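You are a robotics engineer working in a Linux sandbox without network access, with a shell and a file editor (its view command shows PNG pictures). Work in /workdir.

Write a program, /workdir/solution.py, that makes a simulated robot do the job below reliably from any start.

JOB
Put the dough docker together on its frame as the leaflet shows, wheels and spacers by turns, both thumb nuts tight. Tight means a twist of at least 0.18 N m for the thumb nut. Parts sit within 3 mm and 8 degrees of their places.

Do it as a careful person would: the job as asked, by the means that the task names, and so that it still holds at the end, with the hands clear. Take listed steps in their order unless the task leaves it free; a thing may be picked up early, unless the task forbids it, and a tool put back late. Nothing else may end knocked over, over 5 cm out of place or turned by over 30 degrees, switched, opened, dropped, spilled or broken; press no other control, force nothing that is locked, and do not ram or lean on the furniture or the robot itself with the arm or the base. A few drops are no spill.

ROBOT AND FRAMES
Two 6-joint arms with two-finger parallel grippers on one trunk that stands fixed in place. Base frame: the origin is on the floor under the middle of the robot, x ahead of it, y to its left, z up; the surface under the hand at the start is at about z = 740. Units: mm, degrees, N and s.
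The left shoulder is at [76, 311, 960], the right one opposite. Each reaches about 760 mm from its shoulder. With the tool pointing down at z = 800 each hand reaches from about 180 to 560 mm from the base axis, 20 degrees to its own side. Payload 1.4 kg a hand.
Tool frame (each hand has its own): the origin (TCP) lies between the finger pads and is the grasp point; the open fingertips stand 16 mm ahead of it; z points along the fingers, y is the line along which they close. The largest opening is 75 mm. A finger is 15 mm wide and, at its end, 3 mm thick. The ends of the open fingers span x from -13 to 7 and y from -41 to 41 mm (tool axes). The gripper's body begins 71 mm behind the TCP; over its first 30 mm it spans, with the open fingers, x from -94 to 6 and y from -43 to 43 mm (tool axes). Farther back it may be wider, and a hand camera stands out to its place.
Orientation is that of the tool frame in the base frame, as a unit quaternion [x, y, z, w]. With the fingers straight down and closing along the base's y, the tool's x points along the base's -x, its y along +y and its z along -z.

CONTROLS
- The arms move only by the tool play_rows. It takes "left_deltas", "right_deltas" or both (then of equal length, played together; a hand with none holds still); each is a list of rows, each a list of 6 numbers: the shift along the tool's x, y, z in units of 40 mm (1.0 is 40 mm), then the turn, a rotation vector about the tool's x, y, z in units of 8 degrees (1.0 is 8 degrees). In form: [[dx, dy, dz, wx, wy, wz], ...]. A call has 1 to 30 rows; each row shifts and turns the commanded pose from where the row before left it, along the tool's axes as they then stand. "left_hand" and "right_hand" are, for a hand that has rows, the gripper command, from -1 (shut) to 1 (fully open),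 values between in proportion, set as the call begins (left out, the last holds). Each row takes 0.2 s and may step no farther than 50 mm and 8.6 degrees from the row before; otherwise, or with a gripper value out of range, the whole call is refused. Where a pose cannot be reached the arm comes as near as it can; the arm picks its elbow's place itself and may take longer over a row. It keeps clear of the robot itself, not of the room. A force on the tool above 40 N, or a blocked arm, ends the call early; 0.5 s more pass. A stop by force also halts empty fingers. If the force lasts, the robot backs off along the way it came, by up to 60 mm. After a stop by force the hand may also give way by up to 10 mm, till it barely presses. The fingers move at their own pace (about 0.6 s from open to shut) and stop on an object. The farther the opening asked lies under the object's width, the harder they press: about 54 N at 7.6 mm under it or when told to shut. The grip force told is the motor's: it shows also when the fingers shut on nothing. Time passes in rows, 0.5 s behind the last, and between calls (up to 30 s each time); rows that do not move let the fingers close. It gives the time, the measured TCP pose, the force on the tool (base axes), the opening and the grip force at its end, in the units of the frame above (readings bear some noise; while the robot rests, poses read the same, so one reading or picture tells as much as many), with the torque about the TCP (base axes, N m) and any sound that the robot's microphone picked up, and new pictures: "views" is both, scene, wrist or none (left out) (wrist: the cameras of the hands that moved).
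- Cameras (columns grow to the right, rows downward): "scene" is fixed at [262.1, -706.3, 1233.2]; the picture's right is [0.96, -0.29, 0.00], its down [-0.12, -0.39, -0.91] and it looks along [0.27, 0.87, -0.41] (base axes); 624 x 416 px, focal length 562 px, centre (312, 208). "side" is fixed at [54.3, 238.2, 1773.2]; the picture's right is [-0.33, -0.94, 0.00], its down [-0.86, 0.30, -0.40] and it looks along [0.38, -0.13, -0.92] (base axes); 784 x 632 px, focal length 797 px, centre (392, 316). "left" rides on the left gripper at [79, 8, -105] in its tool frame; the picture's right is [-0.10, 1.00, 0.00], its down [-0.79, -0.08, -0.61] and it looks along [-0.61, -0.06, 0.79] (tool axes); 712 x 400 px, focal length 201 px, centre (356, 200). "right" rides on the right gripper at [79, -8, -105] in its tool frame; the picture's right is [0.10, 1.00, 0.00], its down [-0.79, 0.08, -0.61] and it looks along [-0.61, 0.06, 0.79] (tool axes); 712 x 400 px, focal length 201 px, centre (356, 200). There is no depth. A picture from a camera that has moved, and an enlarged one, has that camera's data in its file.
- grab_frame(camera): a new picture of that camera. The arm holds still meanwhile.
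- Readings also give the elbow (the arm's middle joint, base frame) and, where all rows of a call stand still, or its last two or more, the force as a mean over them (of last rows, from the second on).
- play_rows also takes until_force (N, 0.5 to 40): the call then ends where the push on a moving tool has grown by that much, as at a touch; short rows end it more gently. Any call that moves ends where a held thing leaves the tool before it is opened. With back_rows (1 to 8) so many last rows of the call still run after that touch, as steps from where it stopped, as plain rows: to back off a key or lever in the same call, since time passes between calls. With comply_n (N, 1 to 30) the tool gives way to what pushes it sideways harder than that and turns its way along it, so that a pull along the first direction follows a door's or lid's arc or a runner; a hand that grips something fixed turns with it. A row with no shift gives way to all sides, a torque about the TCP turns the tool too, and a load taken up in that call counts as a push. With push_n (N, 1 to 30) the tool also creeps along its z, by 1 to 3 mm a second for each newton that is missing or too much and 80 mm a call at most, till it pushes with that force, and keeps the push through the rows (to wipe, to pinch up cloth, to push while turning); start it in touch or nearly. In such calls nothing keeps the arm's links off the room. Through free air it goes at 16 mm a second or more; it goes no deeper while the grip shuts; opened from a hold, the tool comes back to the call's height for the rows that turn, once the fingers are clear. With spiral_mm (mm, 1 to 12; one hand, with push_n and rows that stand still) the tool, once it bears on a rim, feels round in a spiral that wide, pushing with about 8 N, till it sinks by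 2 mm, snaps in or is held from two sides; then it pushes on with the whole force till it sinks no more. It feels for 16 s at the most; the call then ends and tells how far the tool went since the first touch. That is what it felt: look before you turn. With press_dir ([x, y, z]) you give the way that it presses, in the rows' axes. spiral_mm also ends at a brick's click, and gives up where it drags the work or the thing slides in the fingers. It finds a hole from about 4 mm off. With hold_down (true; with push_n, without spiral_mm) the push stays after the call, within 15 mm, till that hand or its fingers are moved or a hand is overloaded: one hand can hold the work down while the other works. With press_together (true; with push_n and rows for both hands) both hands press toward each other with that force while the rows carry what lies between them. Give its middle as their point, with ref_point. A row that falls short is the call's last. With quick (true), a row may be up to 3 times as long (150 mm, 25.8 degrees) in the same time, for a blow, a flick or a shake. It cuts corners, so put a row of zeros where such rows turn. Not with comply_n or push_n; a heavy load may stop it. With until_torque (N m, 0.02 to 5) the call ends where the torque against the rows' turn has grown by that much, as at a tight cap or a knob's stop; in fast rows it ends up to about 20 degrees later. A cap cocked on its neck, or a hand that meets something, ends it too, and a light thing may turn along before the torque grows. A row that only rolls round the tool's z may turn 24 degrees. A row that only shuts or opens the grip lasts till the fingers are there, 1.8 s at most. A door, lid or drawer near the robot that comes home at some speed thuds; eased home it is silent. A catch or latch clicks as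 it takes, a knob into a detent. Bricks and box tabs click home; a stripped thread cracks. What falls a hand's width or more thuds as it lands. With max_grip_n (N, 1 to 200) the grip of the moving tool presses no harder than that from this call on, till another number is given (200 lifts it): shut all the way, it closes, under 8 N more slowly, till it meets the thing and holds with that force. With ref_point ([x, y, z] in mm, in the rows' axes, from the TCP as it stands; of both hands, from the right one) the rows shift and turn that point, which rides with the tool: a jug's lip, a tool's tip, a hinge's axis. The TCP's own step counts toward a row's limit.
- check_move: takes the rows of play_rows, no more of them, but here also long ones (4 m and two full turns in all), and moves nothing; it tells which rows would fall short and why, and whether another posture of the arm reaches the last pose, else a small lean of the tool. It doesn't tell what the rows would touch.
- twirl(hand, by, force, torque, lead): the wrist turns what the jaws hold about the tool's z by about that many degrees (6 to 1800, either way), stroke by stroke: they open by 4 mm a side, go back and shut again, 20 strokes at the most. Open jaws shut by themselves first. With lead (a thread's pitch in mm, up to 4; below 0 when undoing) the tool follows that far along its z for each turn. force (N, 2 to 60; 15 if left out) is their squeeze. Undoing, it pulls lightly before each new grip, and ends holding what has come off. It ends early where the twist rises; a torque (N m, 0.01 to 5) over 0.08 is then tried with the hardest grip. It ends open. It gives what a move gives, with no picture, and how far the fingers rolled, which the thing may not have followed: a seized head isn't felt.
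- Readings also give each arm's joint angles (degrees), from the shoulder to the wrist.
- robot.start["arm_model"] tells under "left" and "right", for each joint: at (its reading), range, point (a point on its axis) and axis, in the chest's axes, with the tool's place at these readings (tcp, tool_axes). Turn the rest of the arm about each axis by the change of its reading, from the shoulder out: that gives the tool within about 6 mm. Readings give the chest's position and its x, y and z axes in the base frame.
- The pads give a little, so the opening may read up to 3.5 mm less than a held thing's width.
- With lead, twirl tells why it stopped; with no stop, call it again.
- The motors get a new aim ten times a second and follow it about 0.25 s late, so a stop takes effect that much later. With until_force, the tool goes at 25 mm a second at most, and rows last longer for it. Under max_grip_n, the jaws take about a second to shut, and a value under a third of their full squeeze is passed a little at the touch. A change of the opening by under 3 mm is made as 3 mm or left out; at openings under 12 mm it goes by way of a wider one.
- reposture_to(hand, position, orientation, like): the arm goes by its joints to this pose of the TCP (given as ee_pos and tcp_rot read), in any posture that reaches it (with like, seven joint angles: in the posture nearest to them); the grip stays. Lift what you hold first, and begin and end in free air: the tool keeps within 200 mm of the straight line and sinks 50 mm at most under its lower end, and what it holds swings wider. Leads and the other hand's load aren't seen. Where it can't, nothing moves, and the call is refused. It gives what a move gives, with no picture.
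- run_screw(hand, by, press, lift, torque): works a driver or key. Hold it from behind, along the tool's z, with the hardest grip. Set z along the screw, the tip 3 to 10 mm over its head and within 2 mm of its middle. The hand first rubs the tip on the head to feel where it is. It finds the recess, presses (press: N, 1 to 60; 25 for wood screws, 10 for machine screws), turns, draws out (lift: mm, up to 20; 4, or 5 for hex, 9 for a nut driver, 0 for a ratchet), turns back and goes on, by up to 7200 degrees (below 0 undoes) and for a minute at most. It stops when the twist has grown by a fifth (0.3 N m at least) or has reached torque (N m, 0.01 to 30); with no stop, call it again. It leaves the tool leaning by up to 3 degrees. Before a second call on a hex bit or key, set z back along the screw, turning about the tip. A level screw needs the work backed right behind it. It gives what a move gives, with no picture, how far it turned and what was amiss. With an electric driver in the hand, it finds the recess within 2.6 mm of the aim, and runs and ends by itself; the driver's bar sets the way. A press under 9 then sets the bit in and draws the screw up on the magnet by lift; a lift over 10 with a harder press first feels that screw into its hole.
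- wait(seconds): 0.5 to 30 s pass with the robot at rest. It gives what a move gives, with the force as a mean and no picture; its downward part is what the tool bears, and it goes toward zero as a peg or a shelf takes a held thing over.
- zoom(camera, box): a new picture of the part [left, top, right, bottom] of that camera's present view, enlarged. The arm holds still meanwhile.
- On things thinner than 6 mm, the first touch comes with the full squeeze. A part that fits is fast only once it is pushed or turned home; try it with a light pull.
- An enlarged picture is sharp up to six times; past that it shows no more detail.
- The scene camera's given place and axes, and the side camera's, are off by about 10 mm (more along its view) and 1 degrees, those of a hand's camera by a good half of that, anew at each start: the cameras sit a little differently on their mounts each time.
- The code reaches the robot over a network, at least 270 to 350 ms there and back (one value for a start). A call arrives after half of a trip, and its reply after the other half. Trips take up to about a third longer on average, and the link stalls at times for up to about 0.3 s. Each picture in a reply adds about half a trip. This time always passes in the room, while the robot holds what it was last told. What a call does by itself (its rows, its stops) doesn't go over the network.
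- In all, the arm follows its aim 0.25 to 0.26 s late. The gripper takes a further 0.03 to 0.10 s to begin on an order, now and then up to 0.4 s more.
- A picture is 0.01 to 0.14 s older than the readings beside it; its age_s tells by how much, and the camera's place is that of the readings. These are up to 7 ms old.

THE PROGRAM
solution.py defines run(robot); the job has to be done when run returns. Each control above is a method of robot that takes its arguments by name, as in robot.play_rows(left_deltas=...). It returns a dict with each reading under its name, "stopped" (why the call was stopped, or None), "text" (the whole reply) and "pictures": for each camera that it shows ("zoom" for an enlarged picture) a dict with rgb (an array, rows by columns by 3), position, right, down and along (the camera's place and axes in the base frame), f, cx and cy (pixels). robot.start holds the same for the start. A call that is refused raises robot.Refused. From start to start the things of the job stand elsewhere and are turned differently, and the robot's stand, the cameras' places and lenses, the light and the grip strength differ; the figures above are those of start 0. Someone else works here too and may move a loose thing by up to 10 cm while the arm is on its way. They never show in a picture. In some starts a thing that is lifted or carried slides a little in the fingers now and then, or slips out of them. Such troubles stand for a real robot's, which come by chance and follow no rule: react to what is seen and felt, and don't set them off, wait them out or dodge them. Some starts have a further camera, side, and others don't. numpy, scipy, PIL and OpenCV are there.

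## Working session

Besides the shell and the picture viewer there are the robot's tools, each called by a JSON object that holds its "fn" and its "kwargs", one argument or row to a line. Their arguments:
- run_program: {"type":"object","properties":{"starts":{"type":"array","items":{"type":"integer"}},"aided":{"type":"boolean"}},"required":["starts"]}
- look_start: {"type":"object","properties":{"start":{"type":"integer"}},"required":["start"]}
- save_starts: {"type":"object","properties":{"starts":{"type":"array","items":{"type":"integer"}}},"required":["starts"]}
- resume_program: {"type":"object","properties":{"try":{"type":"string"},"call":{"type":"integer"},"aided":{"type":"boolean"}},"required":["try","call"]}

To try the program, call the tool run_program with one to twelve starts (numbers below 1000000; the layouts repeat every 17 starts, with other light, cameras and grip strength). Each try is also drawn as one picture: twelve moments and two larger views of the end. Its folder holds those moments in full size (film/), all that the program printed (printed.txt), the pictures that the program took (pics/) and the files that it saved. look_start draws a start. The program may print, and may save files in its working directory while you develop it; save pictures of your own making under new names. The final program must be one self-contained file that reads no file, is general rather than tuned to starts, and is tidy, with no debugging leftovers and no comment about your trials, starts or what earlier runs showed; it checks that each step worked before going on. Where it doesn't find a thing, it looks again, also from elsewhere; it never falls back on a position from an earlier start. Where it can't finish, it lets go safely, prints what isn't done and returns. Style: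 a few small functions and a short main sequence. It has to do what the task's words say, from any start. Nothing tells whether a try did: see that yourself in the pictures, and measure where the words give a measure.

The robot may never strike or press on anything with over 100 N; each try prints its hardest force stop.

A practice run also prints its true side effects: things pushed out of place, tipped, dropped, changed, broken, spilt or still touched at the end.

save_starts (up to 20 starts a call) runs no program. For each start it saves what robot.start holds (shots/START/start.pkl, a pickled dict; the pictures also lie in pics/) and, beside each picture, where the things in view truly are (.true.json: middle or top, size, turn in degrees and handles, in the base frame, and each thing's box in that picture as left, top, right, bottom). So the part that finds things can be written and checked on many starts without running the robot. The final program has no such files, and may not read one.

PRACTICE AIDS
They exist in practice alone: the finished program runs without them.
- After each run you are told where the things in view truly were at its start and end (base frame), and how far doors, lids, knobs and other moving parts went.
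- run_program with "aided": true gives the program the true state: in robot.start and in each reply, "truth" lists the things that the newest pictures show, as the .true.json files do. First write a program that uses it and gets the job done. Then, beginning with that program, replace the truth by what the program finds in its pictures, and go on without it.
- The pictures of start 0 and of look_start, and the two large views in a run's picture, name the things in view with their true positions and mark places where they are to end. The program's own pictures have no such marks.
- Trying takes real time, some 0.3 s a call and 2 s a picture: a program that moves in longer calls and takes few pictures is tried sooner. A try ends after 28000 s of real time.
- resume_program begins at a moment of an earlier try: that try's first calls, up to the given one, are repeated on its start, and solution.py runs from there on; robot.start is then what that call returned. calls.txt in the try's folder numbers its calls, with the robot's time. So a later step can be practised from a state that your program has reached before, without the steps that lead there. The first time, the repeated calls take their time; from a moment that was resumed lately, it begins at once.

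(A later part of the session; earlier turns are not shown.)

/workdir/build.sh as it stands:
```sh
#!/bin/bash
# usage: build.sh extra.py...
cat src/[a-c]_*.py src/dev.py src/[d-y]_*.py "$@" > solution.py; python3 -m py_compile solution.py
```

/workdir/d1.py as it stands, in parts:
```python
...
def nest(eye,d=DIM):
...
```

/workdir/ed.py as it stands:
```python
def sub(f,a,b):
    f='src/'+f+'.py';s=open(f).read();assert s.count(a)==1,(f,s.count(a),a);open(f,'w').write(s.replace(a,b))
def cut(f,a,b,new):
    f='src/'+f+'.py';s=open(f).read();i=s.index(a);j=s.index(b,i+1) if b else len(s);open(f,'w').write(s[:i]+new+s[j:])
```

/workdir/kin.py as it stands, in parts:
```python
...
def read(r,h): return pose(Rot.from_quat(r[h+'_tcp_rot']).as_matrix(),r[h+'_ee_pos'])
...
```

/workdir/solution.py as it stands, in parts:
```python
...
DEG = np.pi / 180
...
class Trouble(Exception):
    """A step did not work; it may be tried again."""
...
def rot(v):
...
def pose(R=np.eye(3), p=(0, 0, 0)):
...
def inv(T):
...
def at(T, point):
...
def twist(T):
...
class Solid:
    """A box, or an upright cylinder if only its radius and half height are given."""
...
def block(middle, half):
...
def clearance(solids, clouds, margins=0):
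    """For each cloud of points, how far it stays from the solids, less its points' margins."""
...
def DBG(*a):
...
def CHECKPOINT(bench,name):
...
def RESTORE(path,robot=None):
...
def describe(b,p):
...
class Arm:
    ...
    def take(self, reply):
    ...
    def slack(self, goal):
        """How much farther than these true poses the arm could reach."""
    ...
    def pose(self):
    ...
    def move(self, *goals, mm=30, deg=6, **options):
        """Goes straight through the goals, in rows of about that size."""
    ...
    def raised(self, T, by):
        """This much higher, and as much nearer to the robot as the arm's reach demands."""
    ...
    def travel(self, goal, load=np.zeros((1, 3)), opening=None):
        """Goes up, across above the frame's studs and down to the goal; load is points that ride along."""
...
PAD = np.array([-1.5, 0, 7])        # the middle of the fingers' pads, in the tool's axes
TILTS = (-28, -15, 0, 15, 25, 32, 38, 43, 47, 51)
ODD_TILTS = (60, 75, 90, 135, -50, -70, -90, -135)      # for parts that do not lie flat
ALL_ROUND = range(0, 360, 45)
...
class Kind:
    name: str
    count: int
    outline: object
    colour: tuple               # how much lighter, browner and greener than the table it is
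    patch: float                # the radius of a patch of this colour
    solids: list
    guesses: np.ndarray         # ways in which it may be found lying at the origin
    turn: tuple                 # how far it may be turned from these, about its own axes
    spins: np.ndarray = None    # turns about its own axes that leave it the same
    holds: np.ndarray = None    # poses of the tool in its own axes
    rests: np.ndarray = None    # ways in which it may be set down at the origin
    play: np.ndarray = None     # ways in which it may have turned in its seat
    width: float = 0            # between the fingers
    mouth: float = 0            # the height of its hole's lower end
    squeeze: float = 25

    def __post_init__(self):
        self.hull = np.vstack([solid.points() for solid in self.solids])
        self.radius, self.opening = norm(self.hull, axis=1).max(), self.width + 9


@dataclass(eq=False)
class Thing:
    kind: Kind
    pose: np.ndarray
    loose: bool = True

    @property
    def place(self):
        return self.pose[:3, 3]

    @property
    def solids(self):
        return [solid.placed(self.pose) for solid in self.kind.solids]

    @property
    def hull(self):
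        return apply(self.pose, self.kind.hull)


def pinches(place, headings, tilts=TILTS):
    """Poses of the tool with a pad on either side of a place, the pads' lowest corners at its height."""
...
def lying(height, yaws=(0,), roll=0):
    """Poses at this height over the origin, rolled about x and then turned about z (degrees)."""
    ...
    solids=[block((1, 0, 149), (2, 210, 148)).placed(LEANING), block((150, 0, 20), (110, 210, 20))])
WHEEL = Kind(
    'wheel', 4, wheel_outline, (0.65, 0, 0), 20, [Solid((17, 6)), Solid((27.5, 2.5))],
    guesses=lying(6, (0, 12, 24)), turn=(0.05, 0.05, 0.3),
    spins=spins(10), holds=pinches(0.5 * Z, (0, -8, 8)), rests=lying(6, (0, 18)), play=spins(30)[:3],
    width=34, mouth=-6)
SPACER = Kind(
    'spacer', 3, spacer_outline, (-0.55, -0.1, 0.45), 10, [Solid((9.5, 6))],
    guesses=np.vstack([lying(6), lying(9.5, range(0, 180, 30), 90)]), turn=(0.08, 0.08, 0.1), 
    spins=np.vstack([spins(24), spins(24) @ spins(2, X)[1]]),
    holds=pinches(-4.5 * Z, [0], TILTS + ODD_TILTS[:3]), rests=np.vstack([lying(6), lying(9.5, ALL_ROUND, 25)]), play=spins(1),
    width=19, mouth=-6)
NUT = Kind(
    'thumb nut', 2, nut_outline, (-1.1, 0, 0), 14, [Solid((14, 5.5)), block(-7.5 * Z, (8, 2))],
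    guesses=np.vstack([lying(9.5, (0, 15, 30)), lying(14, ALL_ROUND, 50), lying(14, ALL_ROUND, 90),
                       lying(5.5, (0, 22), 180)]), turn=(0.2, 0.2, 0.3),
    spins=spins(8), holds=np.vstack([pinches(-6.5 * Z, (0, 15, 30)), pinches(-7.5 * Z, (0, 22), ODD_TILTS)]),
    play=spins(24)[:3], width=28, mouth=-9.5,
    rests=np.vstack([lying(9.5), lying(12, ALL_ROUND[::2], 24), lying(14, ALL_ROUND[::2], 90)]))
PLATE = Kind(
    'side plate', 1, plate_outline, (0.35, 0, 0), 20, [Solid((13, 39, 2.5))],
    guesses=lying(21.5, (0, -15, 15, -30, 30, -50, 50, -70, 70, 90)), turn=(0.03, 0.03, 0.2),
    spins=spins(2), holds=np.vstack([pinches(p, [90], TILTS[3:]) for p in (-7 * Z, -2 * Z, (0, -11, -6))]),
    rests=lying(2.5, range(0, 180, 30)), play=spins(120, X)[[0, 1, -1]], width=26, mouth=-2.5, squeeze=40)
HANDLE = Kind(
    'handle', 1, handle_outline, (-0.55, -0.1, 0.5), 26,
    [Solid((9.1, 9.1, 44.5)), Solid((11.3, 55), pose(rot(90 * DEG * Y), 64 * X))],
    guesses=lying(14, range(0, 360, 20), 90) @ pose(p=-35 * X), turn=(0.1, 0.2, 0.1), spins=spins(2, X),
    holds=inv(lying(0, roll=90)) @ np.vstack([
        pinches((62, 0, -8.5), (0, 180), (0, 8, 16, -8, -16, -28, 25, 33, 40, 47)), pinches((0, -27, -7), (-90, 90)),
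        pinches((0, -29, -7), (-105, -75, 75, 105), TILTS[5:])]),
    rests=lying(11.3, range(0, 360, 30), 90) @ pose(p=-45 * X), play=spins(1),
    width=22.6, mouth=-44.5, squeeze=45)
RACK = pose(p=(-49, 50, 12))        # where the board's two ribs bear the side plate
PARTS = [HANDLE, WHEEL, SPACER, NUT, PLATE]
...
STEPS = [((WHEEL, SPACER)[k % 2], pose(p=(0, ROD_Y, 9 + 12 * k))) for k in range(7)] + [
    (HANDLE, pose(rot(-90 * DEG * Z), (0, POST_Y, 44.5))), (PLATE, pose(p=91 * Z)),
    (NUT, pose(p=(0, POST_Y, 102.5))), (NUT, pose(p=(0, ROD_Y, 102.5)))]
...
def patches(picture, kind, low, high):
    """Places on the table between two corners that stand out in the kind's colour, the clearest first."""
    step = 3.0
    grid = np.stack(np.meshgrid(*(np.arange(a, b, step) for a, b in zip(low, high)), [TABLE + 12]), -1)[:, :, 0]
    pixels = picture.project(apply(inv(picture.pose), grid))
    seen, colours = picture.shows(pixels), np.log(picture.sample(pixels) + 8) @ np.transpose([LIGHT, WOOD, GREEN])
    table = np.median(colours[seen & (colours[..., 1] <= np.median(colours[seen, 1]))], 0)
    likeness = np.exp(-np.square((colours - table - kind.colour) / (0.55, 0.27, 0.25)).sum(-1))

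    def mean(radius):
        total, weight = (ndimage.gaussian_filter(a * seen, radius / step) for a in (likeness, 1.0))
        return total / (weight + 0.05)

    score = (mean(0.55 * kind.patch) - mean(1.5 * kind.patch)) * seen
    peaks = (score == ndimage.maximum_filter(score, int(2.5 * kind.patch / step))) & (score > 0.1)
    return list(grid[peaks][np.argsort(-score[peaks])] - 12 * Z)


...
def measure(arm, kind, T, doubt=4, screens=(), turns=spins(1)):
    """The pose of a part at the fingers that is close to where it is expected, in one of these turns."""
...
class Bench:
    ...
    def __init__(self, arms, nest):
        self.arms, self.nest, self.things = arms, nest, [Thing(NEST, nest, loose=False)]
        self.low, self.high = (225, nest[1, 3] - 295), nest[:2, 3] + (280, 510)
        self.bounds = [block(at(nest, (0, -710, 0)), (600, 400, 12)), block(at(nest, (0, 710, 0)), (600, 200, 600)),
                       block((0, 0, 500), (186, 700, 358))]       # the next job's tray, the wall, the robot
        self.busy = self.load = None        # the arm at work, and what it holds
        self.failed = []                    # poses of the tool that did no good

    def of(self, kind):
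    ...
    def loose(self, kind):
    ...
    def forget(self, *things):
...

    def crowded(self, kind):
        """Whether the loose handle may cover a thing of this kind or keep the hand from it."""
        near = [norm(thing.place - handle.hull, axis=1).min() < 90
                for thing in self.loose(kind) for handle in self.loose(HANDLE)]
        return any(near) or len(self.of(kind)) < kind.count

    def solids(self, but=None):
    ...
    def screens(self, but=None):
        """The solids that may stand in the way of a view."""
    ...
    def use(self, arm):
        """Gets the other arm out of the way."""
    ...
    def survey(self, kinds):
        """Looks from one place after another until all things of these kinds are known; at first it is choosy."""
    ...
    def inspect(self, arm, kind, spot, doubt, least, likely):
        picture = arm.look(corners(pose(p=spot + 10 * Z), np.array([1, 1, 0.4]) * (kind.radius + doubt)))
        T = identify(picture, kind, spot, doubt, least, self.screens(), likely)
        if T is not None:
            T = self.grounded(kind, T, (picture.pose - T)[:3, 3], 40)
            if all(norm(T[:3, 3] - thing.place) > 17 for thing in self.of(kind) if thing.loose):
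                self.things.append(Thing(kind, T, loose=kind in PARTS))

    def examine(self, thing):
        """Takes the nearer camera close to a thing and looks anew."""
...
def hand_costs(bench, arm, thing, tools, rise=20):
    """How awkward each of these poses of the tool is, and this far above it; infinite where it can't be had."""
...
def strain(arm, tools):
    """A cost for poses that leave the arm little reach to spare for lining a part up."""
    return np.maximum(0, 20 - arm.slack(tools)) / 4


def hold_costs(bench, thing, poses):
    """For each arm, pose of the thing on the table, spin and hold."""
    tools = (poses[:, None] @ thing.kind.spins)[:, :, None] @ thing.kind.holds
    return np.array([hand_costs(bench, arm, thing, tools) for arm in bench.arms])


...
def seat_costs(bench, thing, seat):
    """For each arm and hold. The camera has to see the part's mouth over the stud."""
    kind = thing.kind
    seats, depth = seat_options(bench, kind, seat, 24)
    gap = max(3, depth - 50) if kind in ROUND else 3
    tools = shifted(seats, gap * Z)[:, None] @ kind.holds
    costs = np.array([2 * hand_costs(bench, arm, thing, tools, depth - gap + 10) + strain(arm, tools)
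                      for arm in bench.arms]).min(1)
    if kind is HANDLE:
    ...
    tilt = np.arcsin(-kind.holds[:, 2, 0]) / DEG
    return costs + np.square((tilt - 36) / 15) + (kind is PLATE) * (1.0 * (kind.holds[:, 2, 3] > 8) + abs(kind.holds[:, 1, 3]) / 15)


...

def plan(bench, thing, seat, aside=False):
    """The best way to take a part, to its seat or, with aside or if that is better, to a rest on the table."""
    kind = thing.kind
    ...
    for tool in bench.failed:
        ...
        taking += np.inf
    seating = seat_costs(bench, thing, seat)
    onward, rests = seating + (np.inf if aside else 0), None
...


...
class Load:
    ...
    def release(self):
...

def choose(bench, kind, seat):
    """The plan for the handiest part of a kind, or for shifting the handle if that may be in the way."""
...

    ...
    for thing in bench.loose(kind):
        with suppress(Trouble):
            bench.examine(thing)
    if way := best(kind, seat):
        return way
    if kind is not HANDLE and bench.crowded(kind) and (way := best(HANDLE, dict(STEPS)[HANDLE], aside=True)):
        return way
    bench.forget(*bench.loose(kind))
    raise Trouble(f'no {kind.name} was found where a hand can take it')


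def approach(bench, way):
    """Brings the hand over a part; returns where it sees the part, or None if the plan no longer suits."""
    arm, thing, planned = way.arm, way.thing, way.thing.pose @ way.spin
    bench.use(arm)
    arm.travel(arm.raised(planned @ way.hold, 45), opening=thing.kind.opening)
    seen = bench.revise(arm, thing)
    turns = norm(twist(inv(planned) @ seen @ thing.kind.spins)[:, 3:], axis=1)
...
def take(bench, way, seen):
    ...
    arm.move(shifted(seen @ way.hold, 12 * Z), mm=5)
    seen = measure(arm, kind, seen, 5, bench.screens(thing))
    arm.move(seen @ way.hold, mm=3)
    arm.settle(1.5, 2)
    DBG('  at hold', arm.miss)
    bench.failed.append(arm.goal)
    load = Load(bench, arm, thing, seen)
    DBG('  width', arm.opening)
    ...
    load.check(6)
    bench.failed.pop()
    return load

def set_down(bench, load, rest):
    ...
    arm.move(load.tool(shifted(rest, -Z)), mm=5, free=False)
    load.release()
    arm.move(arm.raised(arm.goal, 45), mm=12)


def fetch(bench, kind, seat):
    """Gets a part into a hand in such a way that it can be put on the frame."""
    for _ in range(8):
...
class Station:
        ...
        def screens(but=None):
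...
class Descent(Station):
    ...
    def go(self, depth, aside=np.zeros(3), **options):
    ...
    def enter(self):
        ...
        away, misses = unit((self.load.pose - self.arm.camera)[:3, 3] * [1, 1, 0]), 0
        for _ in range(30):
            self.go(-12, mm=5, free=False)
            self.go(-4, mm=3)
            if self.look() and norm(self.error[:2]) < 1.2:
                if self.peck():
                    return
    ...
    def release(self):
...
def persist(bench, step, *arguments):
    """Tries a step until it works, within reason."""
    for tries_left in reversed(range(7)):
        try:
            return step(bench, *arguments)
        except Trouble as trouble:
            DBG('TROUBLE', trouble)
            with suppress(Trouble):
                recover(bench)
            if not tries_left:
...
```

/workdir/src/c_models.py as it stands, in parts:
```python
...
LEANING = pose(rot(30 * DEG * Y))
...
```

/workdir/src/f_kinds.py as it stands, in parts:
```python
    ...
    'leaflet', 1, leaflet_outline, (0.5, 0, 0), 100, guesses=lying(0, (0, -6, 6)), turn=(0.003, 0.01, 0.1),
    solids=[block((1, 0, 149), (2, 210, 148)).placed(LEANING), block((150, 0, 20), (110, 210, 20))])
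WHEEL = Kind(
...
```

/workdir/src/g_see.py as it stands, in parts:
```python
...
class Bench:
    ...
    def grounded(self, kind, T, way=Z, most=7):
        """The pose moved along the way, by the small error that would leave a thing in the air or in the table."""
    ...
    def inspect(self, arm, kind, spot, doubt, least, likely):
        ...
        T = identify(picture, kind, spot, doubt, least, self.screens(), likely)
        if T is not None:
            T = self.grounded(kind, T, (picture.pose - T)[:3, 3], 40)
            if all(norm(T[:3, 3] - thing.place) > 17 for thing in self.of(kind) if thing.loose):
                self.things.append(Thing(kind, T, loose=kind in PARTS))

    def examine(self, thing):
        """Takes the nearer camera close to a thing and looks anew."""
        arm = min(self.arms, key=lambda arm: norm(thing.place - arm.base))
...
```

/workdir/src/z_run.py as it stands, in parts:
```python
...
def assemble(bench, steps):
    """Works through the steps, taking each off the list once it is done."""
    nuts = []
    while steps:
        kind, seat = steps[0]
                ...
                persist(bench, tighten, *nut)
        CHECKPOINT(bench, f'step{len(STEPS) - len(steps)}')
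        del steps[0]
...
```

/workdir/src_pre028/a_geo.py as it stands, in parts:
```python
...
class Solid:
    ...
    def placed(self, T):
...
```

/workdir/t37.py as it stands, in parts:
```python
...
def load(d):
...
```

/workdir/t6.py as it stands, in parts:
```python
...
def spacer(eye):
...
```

```bash
cd /workdir; cat > /tmp/e5.py <<'EOF'
from ed import *
import re
sub('f_kinds',"    holds: np.ndarray = None    # poses of the tool in its own axes\n","    grips: dict = None          # poses of the tool in its own axes, under what it costs extra to use them\n")
sub('f_kinds','''        self.radius, self.opening = norm(self.hull, axis=1).max(), self.width + 9
''','''        self.radius, self.opening = norm(self.hull, axis=1).max(), self.width + 9
        if self.grips:
            self.holds = np.vstack(list(self.grips.values()))
            self.fees = np.concatenate([[fee] * len(holds) for fee, holds in self.grips.items()])
''')
sub('f_kinds',"    loose: bool = True\n","    loose: bool = True\n    moved: bool = False\n")
cut('f_kinds','WHEEL = Kind(','RACK = ','''WHEEL = Kind(
    'wheel', 4, wheel_outline, (0.65, 0, 0), 20, [Solid((17, 6)), Solid((27.5, 2.5))],
    guesses=lying(6, (0, 12, 24)), turn=(0.05, 0.05, 0.3), spins=spins(10),
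    grips={0: pinches(0.5 * Z, (0, -8, 8))},
    rests=lying(6, (0, 18)), play=spins(30)[:3], width=34, mouth=-6)
SPACER = Kind(
    'spacer', 3, spacer_outline, (-0.55, -0.1, 0.45), 10, [Solid((9.5, 6))],
    guesses=np.vstack([lying(6), lying(9.5, range(0, 180, 30), 90)]), turn=(0.08, 0.08, 0.1),
    spins=np.vstack([spins(24), spins(24) @ spins(2, X)[1]]),
    grips={0: pinches(-4.5 * Z, [0], TILTS + ODD_TILTS[:3])},
    rests=np.vstack([lying(6), lying(9.5, ALL_ROUND, 25)]), play=spins(1), width=19, mouth=-6)
NUT = Kind(
    'thumb nut', 2, nut_outline, (-1.1, 0, 0), 14, [Solid((14, 5.5)), block(-7.5 * Z, (8, 2))],
    guesses=np.vstack([lying(9.5, (0, 15, 30)), lying(14, ALL_ROUND, 50), lying(14, ALL_ROUND, 90),
                       lying(5.5, (0, 22), 180)]), turn=(0.2, 0.2, 0.3), spins=spins(8),
    grips={0: np.vstack([pinches(-6.5 * Z, (0, 15, 30)), pinches(-7.5 * Z, (0, 22), ODD_TILTS)])},
    rests=np.vstack([lying(9.5), lying(12, ALL_ROUND[::2], 24), lying(14, ALL_ROUND[::2], 90)]),
    play=spins(24)[:3], width=28, mouth=-9.5)
PLATE = Kind(
    'side plate', 1, plate_outline, (0.35, 0, 0), 20, [Solid((13, 39, 2.5))],
    guesses=lying(21.5, (0, -15, 15, -30, 30, -50, 50, -70, 70, 90)), turn=(0.03, 0.03, 0.2), spins=spins(2),
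    grips={fee: pinches(place, [90], TILTS[3:]) for fee, place in ((0, -7 * Z), (0.7, (0, -11, -6)), (1, -2 * Z))},
    rests=lying(2.5, range(0, 180, 30)), play=spins(120, X)[[0, 1, -1]], width=26, mouth=-2.5, squeeze=40)
FLAT = inv(lying(0, roll=90))       # the table's axes in those of a handle that lies on it
HANDLE = Kind(
    'handle', 1, handle_outline, (-0.55, -0.1, 0.5), 26,
    [Solid((9.1, 9.1, 44.5)), Solid((11.3, 55), pose(rot(90 * DEG * Y), 64 * X))],
    guesses=lying(14, range(0, 360, 20), 90) @ pose(p=-35 * X), turn=(0.1, 0.2, 0.1), spins=spins(2, X),
    grips={0: FLAT @ np.vstack([pinches((62, 0, -8.5), (0, 180), (0, 8, 16, -8, -16, -28, 25, 33, 40, 47)),
                                pinches((0, -27, -7), (-90, 90))]),
           2: FLAT @ pinches((0, -29, -7), (-105, -75, 75, 105), TILTS[5:])},
    rests=lying(11.3, range(0, 360, 30), 90) @ pose(p=-45 * X), play=spins(1), width=22.6, mouth=-44.5, squeeze=45)
''')
sub('h_plan',"np.maximum(0, 20 - arm.slack(tools)) / 4","np.square(np.maximum(0, 22 - arm.slack(tools))) / 30")
sub('h_plan',"return np.array([hand_costs(bench, arm, thing, tools) for arm in bench.arms])","return np.array([hand_costs(bench, arm, thing, tools) for arm in bench.arms]) + thing.kind.fees")
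sub('h_plan'," + (kind is PLATE) * (1.0 * (kind.holds[:, 2, 3] > 8) + abs(kind.holds[:, 1, 3]) / 15)","")
cut('h_plan',"def plan(","    seating = seat_costs",'''def taking_costs(bench, thing):
    """For each arm, spin and hold. Holds cost more where the part is hidden, or where the like has just failed."""
    costs = hold_costs(bench, thing, thing.pose[None])[:, 0]
    tools = thing.pose @ thing.kind.spins[:, None] @ thing.kind.holds
    for tool in bench.failed:
        costs += 3 * (norm(twist(inv(tool) @ tools) / np.repeat([25, 20 * DEG], 3), axis=-1) < 1)
    rays = np.linspace(at(tools, PAD) - 4 * Z, at(tools, bench.arms[0].mount[:3, 3]) + 12 * Z, 20, axis=-2)
    covered = clearance(bench.solids(thing), thing.hull + 9 * Z) < -2
    return costs + 3 * (clearance(bench.screens(thing), rays) < 0) + (np.inf if covered else 0)


def walled_in(bench, thing):
    """Whether the parts that go on the frame before this one would spoil the holds on it."""
    last = max(k for k, (kind, _) in enumerate(STEPS) if kind is thing.kind)
    built, now = [Thing(kind, bench.nest @ seat, False) for kind, seat in STEPS[:last]], taking_costs(bench, thing)
    bench.things += built
    then = taking_costs(bench, thing)
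    bench.forget(*built)
    return then.min() > now.min() + 2


def plan(bench, thing, seat, aside=False):
    """The best way to take a part, to its seat or, with aside or if that is better, to a rest on the table."""
    kind, taking = thing.kind, taking_costs(bench, thing)
''')
cut('g_see',"    def crowded(","    def solids(",'''    def crowds(self, thing, kind, within):
        """Whether a thing lies this close to a part of this kind, or may be hiding one."""
        hides = not thing.moved and len(self.of(kind)) < kind.count
        return hides or any(clearance(thing.solids, other.hull) < within for other in self.loose(kind))

''')
sub('g_see',"        self.failed = []                    # poses of the tool that did no good\n","        self.hold, self.failed = np.eye(4), []      # the hold last aimed at, and those that did no good\n")
sub('g_see',"& (score > 0.1)\n","& (score > 0.1)\n    peaks[[0, -1]] = peaks[:, [0, -1]] = False\n")
sub('g_see',"thing.place) > 17 for","thing.place) > 25 for")
cut('i_work',"def choose(","def approach(","")
sub('i_work',"    bench.use(arm)\n    arm.travel(arm.raised(planned @ way.hold, 45)","    bench.use(arm)\n    bench.hold = planned @ way.hold\n    arm.travel(arm.raised(bench.hold, 45)")
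sub('i_work',"    seen = measure(arm, kind, seen, 5, bench.screens(thing))\n","    with suppress(Trouble):     # from this low a neighbour may hide the part\n        seen = measure(arm, kind, seen, 5, bench.screens(thing))\n")
sub('i_work',"    bench.failed.append(arm.goal)\n","")
sub('i_work',"    bench.failed.pop()\n","")
sub('i_work',"    load.release()\n    arm.move(arm.raised(arm.goal, 45), mm=12)\n\n\ndef fetch","    load.release()\n    load.thing.moved = True\n    arm.move(arm.raised(arm.goal, 45), mm=12)\n\n\ndef fetch")
sub('i_work',"def fetch(",'''def set_aside(bench, thing):
    """Brings a part out into the open, if a hand can get at it."""
    for _ in range(3):
        way = plan(bench, thing, dict(STEPS)[thing.kind], aside=True)
        DBG('plan aside', describe(bench, way), 't', way.arm.robot.t)
        if way.cost < np.inf and (seen := approach(bench, way)) is not None:
            return set_down(bench, take(bench, way, seen), way.rest)


def make_room(bench):
    """While the frame is bare, sets aside what would be walled in later, and a handle that lies on a spacer."""
    for thing in [thing for kind in PARTS for thing in bench.loose(kind) if not thing.moved]:
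        if walled_in(bench, thing) or thing.kind is HANDLE and bench.crowds(thing, SPACER, 15):
            set_aside(bench, thing)


def choose(bench, kind, seat):
    """The plan for the handiest part of a kind; failing that, it shifts the handle, looks closer and plans anew."""
    for remedy in (False, True):
        for thing in bench.loose(HANDLE) * (remedy and kind is not HANDLE):
            if bench.crowds(thing, kind, 70):
                set_aside(bench, thing)
        for thing in bench.loose(kind) * remedy:
            bench.examine(thing)
        if not bench.loose(kind):
            bench.survey([kind])
        plans = [plan(bench, thing, seat) for thing in bench.loose(kind)]
        if any(way.cost < np.inf for way in plans):
            return min(plans, key=lambda way: way.cost)
    bench.forget(*bench.loose(kind))
    raise Trouble(f'no {kind.name} was found where a hand can take it')


def fetch(''')
sub('i_work','''        for _ in range(30):
            self.go(-12, mm=5, free=False)
''','''        for _ in range(30):
            if self.arm.slack(self.load.tool(self.pose(-4))) < -2:
                raise Trouble(f'the {self.arm.side} arm cannot bring the {self.kind.name} over its stud')
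            self.go(-12, mm=5, free=False)
''')
sub('i_work','''    for tries_left in reversed(range(7)):
''','''    bench.failed = []
    for tries_left in reversed(range(8)):
''')
sub('i_work',"            DBG('TROUBLE', trouble)\n","            DBG('TROUBLE', trouble)\n            bench.failed.append(bench.hold)\n")
cut('z_run',"    nuts = []\n","        CHECKPOINT(bench, f'step",'''    with suppress(Trouble):
        persist(bench, make_room)
    while steps:
        kind, seat = steps[0]
        thing = persist(bench, put_on, kind, seat)
        if kind is NUT:
            CHECKPOINT(bench, f'latched{len(STEPS) - len(steps)}')
            persist(bench, tighten, thing, seat)
''')
EOF
python3 /tmp/e5.py; ./build.sh src/z_run.py; python3 lint.py; cat > t43.py <<'EOF'
exec(open('/workdir/solution.py').read())
import sys,glob
for f in sorted(glob.glob(f'runs/{sys.argv[1]}/cp_survey.pkl'))[int(sys.argv[2])::2]:
    b=RESTORE(f);out=[];t0=time.time()
    def rest(p):p.thing.pose=p.rest if not .7<p.rest[2,2]<.99 else pose(p=[*p.rest[:2,3],740-p.thing.kind.mouth]);p.thing.moved=True
    for t in [t for k in PARTS for t in b.loose(k)]:
        w=walled_in(b,t);c=t.kind is HANDLE and b.crowds(t,SPACER,15)
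        if w or c:
            p=plan(b,t,dict(STEPS)[t.kind],True);out.append(('W' if w else '')+('C' if c else '')+' '+describe(b,p))
            if p.cost<np.inf:rest(p)
    out.append('%.0fs >>'%(time.time()-t0))
    for kind,seat in STEPS:
        if not b.loose(kind):out.append('missing');continue
        for k in range(3):
            p=min((plan(b,t,seat) for t in b.loose(kind)),key=lambda p:p.cost)
            if p.cost>4.5 or p.rest is not None:out.append(describe(b,p))
            if p.rest is None:break
            rest(p)
        p.thing.pose=b.nest@seat;p.thing.loose=False
    print(f.split('/')[1],' | '.join(out),'%.0fs'%(time.time()-t0),flush=True)
EOF
export OMP_NUM_THREADS=1; (python3 t43.py '028_*' 0 > /tmp/o0 2>&1 &  python3 t43.py '028_*' 1 > /tmp/o1 2>&1; wait); cat /tmp/o0 /tmp/o1
```

```text
unknown attrs ['__dict__', '_getframe', 'co_name', 'f_back', 'f_code', 'fromarray', 'fun', 'play_rows', 'process_time', 'x']
unused defs ['PROBE', 'RESTORE', 'dump_state', 'fixed_zoom', 'run']
unused globals ['PROBE', 'RESTORE', 'dump_state', 'fixed_zoom', 'run', 'save']
long lines [500, 502, 519, 520, 542, 547, 556, 558, 1536, 1788]
028_start17 7s >> | ha@652,284 l c6.4 t45 h37 ->301,-16 y29 T89 | th@495,165 l c4.9 t-29 h103 40s
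028_start19 8s >> | ha@385,59 l c6.3 t40 h37 ->301,-38 y-30 T89 43s
028_start22 10s >> | ha@499,143 l c6.3 t40 h67 ->295,-2 y0 T89 45s
028_start27 C ha@561,62 l c6.6 t44 h-5 ->321,10 y29 T89 | 18s >> 32s
028_start30 C ha@619,61 l c11.9 t50 h8 ->261,31 y-30 T89 | 19s >> 37s
028_start32 10s >> | ha@623,6 l c7.4 t30 h32 ->362,-6 y-120 T89 40s
028_start18 6s >> | ha@540,382 l c7.1 t13 h65 ->378,-80 y-149 T89 | th@314,237 l c7.6 t-6 h8 ->340,-102 y180 T89 131s
028_start21 10s >> | ha@549,355 l c6.4 t13 h-63 ->301,121 y-30 T89 | si@499,323 l c7.8 t50 h84 39s
028_start24 10s >> 24s
028_start28 9s >> 23s
028_start31 C ha@444,64 l c6.3 t22 h29 ->362,-27 y-120 T89 | 18s >> 34s
028_start33 8s >> | sp@724,-40 INF | ha@599,-13 l c8.2 t-29 h119 ->261,-17 y29 T89 35s
```

```bash
cd /workdir; cat > /tmp/e6.py <<'EOF'
from ed import *
cut('h_plan',"def walled_in(","def plan(","")
cut('i_work',"def make_room(","def choose(",'''def make_room(bench):
    """While the frame is still bare, sets the handle aside if it lies on a spacer or needs a new hold anyway."""
    for thing in bench.loose(HANDLE):
        if bench.crowds(thing, SPACER, 15) or plan(bench, thing, dict(STEPS)[HANDLE]).rest is not None:
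            set_aside(bench, thing)


''')
sub('f_kinds',"solids=[block((1, 0, 149), (2, 210, 148)).placed(LEANING), block((150, 0, 20), (110, 210, 20))])","solids=[block((49, 0, 149), (50, 210, 148)).placed(LEANING)])")
cut('g_see',"        if T is not None:\n            T = self.grounded","    def examine(",'''        if T is not None:
            T = self.grounded(kind, T, (picture.pose - T)[:3, 3], 40)
            new = all(norm(T[:3, 3] - thing.place) > 25 for thing in self.loose(kind))
            if new and clearance(self.screens(), T[None, :3, 3]) > 0:
                self.things.append(Thing(kind, T, loose=kind in PARTS))

''')
EOF
python3 /tmp/e6.py; ./build.sh src/z_run.py; python3 dump.py 2>/dev/null | awk '/^(start )?9\b/{p=1} /^(start )?10\b/{p=0} p' | head -30; python3 t42.py runs/012_start9/cp_survey.pkl 0 0 0; ls shots/9/pics
```

```text
[547.65 -11.52 759.  ] [[ -0.    -0.02   1.   674.9 ]
 [  1.     0.03   0.01 -43.37]
 [ -0.03   1.     0.02 754.59]
 [  0.     0.     0.     1.  ]]
frame [547.65 -11.52 759.  ] False
leaflet [732.38 -52.1  741.02] False
board [565.72 257.47 750.13] False
handle [674.9  -43.37 754.59] True
wheel [ 329.24 -190.95  746.1 ] True
wheel [403.88 -97.02 746.11] True
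wheel [ 524.   -154.91  746.07] True
wheel [ 538.77 -236.25  746.13] True
spacer [751.39 203.05 746.18] True
spacer [672.44 108.8  746.22] True
spacer [579.54 438.06 746.05] True
thumb nut [461.52 203.99 751.19] True
thumb nut [557.99 221.51 759.7 ] True
side plate [514.64 305.22 761.79] True
r 0 38 t52 h0 sl  -4 j2: 17 g-12.0 fram [inf]
r 0 53 t47 h15 sl  -8 j2: 10 g-7.7 fram [inf]
r 0 57 t51 h15 sl   4 j2: 32 g-11.9 fram [inf]
000_left.json
000_left.png
000_left.true.json
000_right.json
000_right.png
000_right.true.json
000_scene.json
000_scene.png
000_scene.true.json
000_side.json
000_side.png
000_side.true.json
```

```bash
cd /workdir && ls && wc -l src/*.py && ./build.sh src/z_run.py && python3 lint.py; cat src/z_run.py
```

```text
__pycache__
a.png
b.png
bias.py
build.sh
cfg.py
cp.py
d1.py
d2.py
dimfit.py
dimfit2.py
dimfit3.py
dump.py
ed.py
ev.sh
exp1.py
exp10.py
exp11.py
exp12.py
exp13.py
exp14.py
exp15.py
exp16.py
exp2.py
exp3.py
exp4.py
exp5.py
exp6.py
exp7.py
exp8.py
exp9.py
explib.py
idset.pkl
idset.py
jl.py
jl2.py
jl3.py
kfit.py
kin.py
l.txt
lint.py
log.txt
m_scene0.png
m_scene1.png
m_side0.png
m_side1.png
meas.py
mont.py
n0.png
n11.png
n2.png
n7.png
nestfit.py
o1.txt
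o2.txt
o3.txt
old
p1.txt
p2.txt
pics
plot.py
prof.py
runs
shots
solution.py
src
src_027
src_pre028
start0
stat.sh
t10.py
t11.py
t12.py
t13.py
t14.py
t15.py
t16.py
t17.py
t18.py
t19.py
t2.py
t20.py
t21.py
t22.py
t23.py
t24.py
t3.py
t30.py
t31.py
t32.py
t33.py
t34.py
t35.py
t36.py
t37.py
t38.py
t39.py
t4.py
t40.py
t41.py
t42.py
t43.py
t5.py
t6.py
t7.py
t8.py
t9.py
t_ik.py
tw.py
v1.py
vis.py
vmap.py
  169 src/a_geo.py
  196 src/b_fit.py
  112 src/c_models.py
  234 src/d_arm.py
   88 src/dev.py
   89 src/e_calib.py
  119 src/f_kinds.py
  228 src/g_see.py
  112 src/h_plan.py
  396 src/i_work.py
   97 src/j_nut.py
   32 src/z_run.py
 1872 total
unknown attrs ['__dict__', '_getframe', 'co_name', 'f_back', 'f_code', 'fromarray', 'fun', 'play_rows', 'process_time', 'x']
unused defs ['PROBE', 'RESTORE', 'dump_state', 'fixed_zoom', 'run']
unused globals ['PROBE', 'RESTORE', 'dump_state', 'fixed_zoom', 'run', 'save']
long lines [500, 502, 519, 520, 542, 547, 556, 558, 1527, 1779]
# ---------------------------------------------------------------- the job

def assemble(bench, steps):
    """Works through the steps, taking each off the list once it is done."""
    with suppress(Trouble):
        persist(bench, make_room)
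    while steps:
        kind, seat = steps[0]
        thing = persist(bench, put_on, kind, seat)
        if kind is NUT:
            CHECKPOINT(bench, f'latched{len(STEPS) - len(steps)}')
            persist(bench, tighten, thing, seat)
        CHECKPOINT(bench, f'step{len(STEPS) - len(steps)}')
        del steps[0]


def run(robot):
    robot = Spy(robot)
    arms, steps = [Arm(robot, side) for side in ('left', 'right')], list(STEPS)
    try:
        for arm in arms:
            park(arm)
        bench = Bench(arms, calibrate(arms, find_nest(arms)))
        bench.survey([LEAFLET, BOARD] + PARTS)
        CHECKPOINT(bench, 'survey')
        assemble(bench, steps)
    except (Trouble, robot.Refused) as trouble:
        print(f'Stopped, because {trouble}. Not done:', ', '.join(kind.name for kind, _ in steps))
    for arm in arms:
        with suppress(Trouble, robot.Refused):
            park(arm)
    DBG('END', robot.t, time.process_time())
```

```bash
cd /workdir && cat src/h_plan.py
```

```text
# ---------------------------------------------------------------- choosing an arm and a hold

DETOUR = 2.5        # what it costs to set a part down on the way and take it anew


@dataclass
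class Plan:
    cost: float
    thing: Thing
    arm: Arm
    spin: np.ndarray
    hold: np.ndarray
    rest: np.ndarray        # where the part is set down on the way, or None


def hand_costs(bench, arm, thing, tools, rise=20):
    """How awkward each of these poses of the tool is, and this far above it; infinite where it can't be had."""
    room = np.minimum(arm.room(tools), arm.room(shifted(tools, rise * Z)) + 1.5 * DEG)
    fits = (room > 2 * DEG) & (at(tools, arm.wrist)[..., 1] * np.sign(arm.base[1]) > -140)
    points, margins = hand_points(thing.kind.opening)
    costs = np.full(room.shape, np.inf)
    for index in np.array_split(np.argwhere(fits), 1 + fits.sum() // 40):
        index = tuple(index.T)
        clouds = apply(tools[index], points)
        near = [solid for solid in bench.solids(thing) if (solid.distance(tools[index][:, :3, 3]) < 260).any()]
        gap = np.minimum(clearance(near, clouds, margins), (clouds[..., 2] - TABLE - margins).min(-1))
        costs[index] = np.where(gap > 0, 8 * DEG / room[index] + 4 / (gap + 0.5), np.inf)
    return costs


def strain(arm, tools):
    """A cost for poses that leave the arm little reach to spare for lining a part up."""
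    return np.square(np.maximum(0, 22 - arm.slack(tools))) / 30


def hold_costs(bench, thing, poses):
    """For each arm, pose of the thing on the table, spin and hold."""
    tools = (poses[:, None] @ thing.kind.spins)[:, :, None] @ thing.kind.holds
    return np.array([hand_costs(bench, arm, thing, tools) for arm in bench.arms]) + thing.kind.fees


def seat_options(bench, kind, seat, step=12):
    """The part's seat in all the turns that will do, and how far the studs' tips lie above its mouth there."""
    turns = spins(360 // step) if kind in ROUND else kind.spins
    return bench.nest @ seat @ turns, STUD_TOP - seat[2, 3] - kind.mouth


def seat_costs(bench, thing, seat):
    """For each arm and hold. The camera has to see the part's mouth over the stud."""
    kind = thing.kind
    seats, depth = seat_options(bench, kind, seat, 24)
    gap = max(3, depth - 50) if kind in ROUND else 3
    tools = shifted(seats, gap * Z)[:, None] @ kind.holds
    costs = np.array([2 * hand_costs(bench, arm, thing, tools, depth - gap + 10) + strain(arm, tools)
                      for arm in bench.arms]).min(1)
    if kind is HANDLE:
        return np.where((kind.holds[:, 0, 0] < -0.9) & (abs(kind.holds[:, 2, 1]) > 0.9), costs, np.inf)
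    tilt = np.arcsin(-kind.holds[:, 2, 0]) / DEG
    return costs + np.square((tilt - 36) / 15)


def open_spots(bench, thing, count=4):
    """Places on the table, well apart, with the most room round them."""
    grid = np.array([(x, y, TABLE) for x in range(300, 471, 20) for y in bench.nest[1, 3] + np.arange(-200, 421, 20)])
    room, spots = np.minimum(clearance(bench.solids(thing), grid[:, None] + 6 * Z), 110), []
    room -= abs(grid[:, 0] - 380) / 10 + abs(grid[:, 1]) / 20
    for _ in range(count):
        spots.append(grid[np.argmax(room)])
        room[norm(grid - spots[-1], axis=1) < 100] = -np.inf
    return np.array(spots)


def detours(bench, thing, seating):
    """For each arm and hold: what it costs to get on by way of the table, and where to set the part down."""
    kind = thing.kind
    rests = (pose(p=open_spots(bench, thing))[:, None] @ kind.rests).reshape(-1, 4, 4)
    room = clearance(bench.solids(thing), apply(rests, kind.hull))
    rests, room = rests[room > 8], room[room > 8]
    lies = np.array([pose(p=[*T[:2, 3], TABLE - kind.mouth]) if 0.7 < T[2, 2] < 0.99 else T for T in rests])
    put = hold_costs(bench, thing, shifted(rests, 2 * Z)).min(2)
    take, onward = hold_costs(bench, thing, lies).min(2), seating
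    for _ in range(2):
        ways = put + ((take + onward[:, None]).min((0, 2)) + DETOUR + 12 / room + (lies != rests).any((1, 2)))[:, None]
        onward = np.minimum(seating, ways.min(1))
    return ways.min(1), rests[ways.argmin(1)]


def taking_costs(bench, thing):
    """For each arm, spin and hold. Holds cost more where the part is hidden, or where the like has just failed."""
    costs = hold_costs(bench, thing, thing.pose[None])[:, 0]
    tools = thing.pose @ thing.kind.spins[:, None] @ thing.kind.holds
    for tool in bench.failed:
        costs += 3 * (norm(twist(inv(tool) @ tools) / np.repeat([25, 20 * DEG], 3), axis=-1) < 1)
    rays = np.linspace(at(tools, PAD) - 4 * Z, at(tools, bench.arms[0].mount[:3, 3]) + 12 * Z, 20, axis=-2)
    covered = clearance(bench.solids(thing), thing.hull + 9 * Z) < -2
    return costs + 3 * (clearance(bench.screens(thing), rays) < 0) + (np.inf if covered else 0)


def plan(bench, thing, seat, aside=False):
    """The best way to take a part, to its seat or, with aside or if that is better, to a rest on the table."""
    kind, taking = thing.kind, taking_costs(bench, thing)
    seating = seat_costs(bench, thing, seat)
    onward, rests = seating + (np.inf if aside else 0), None
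    if np.isfinite(taking.min()) and (taking + onward[:, None]).min() > taking.min() + seating.min() + DETOUR + 2:
        by_table, rests = detours(bench, thing, seating)
        direct, onward = onward <= by_table, np.minimum(onward, by_table)
    costs = taking + onward[:, None]
    a, s, h = np.unravel_index(np.argmin(costs), costs.shape)
    rest = None if rests is None or direct[a, h] else rests[a, h]
    return Plan(costs[a, s, h], thing, bench.arms[a], kind.spins[s], kind.holds[h], rest)
```

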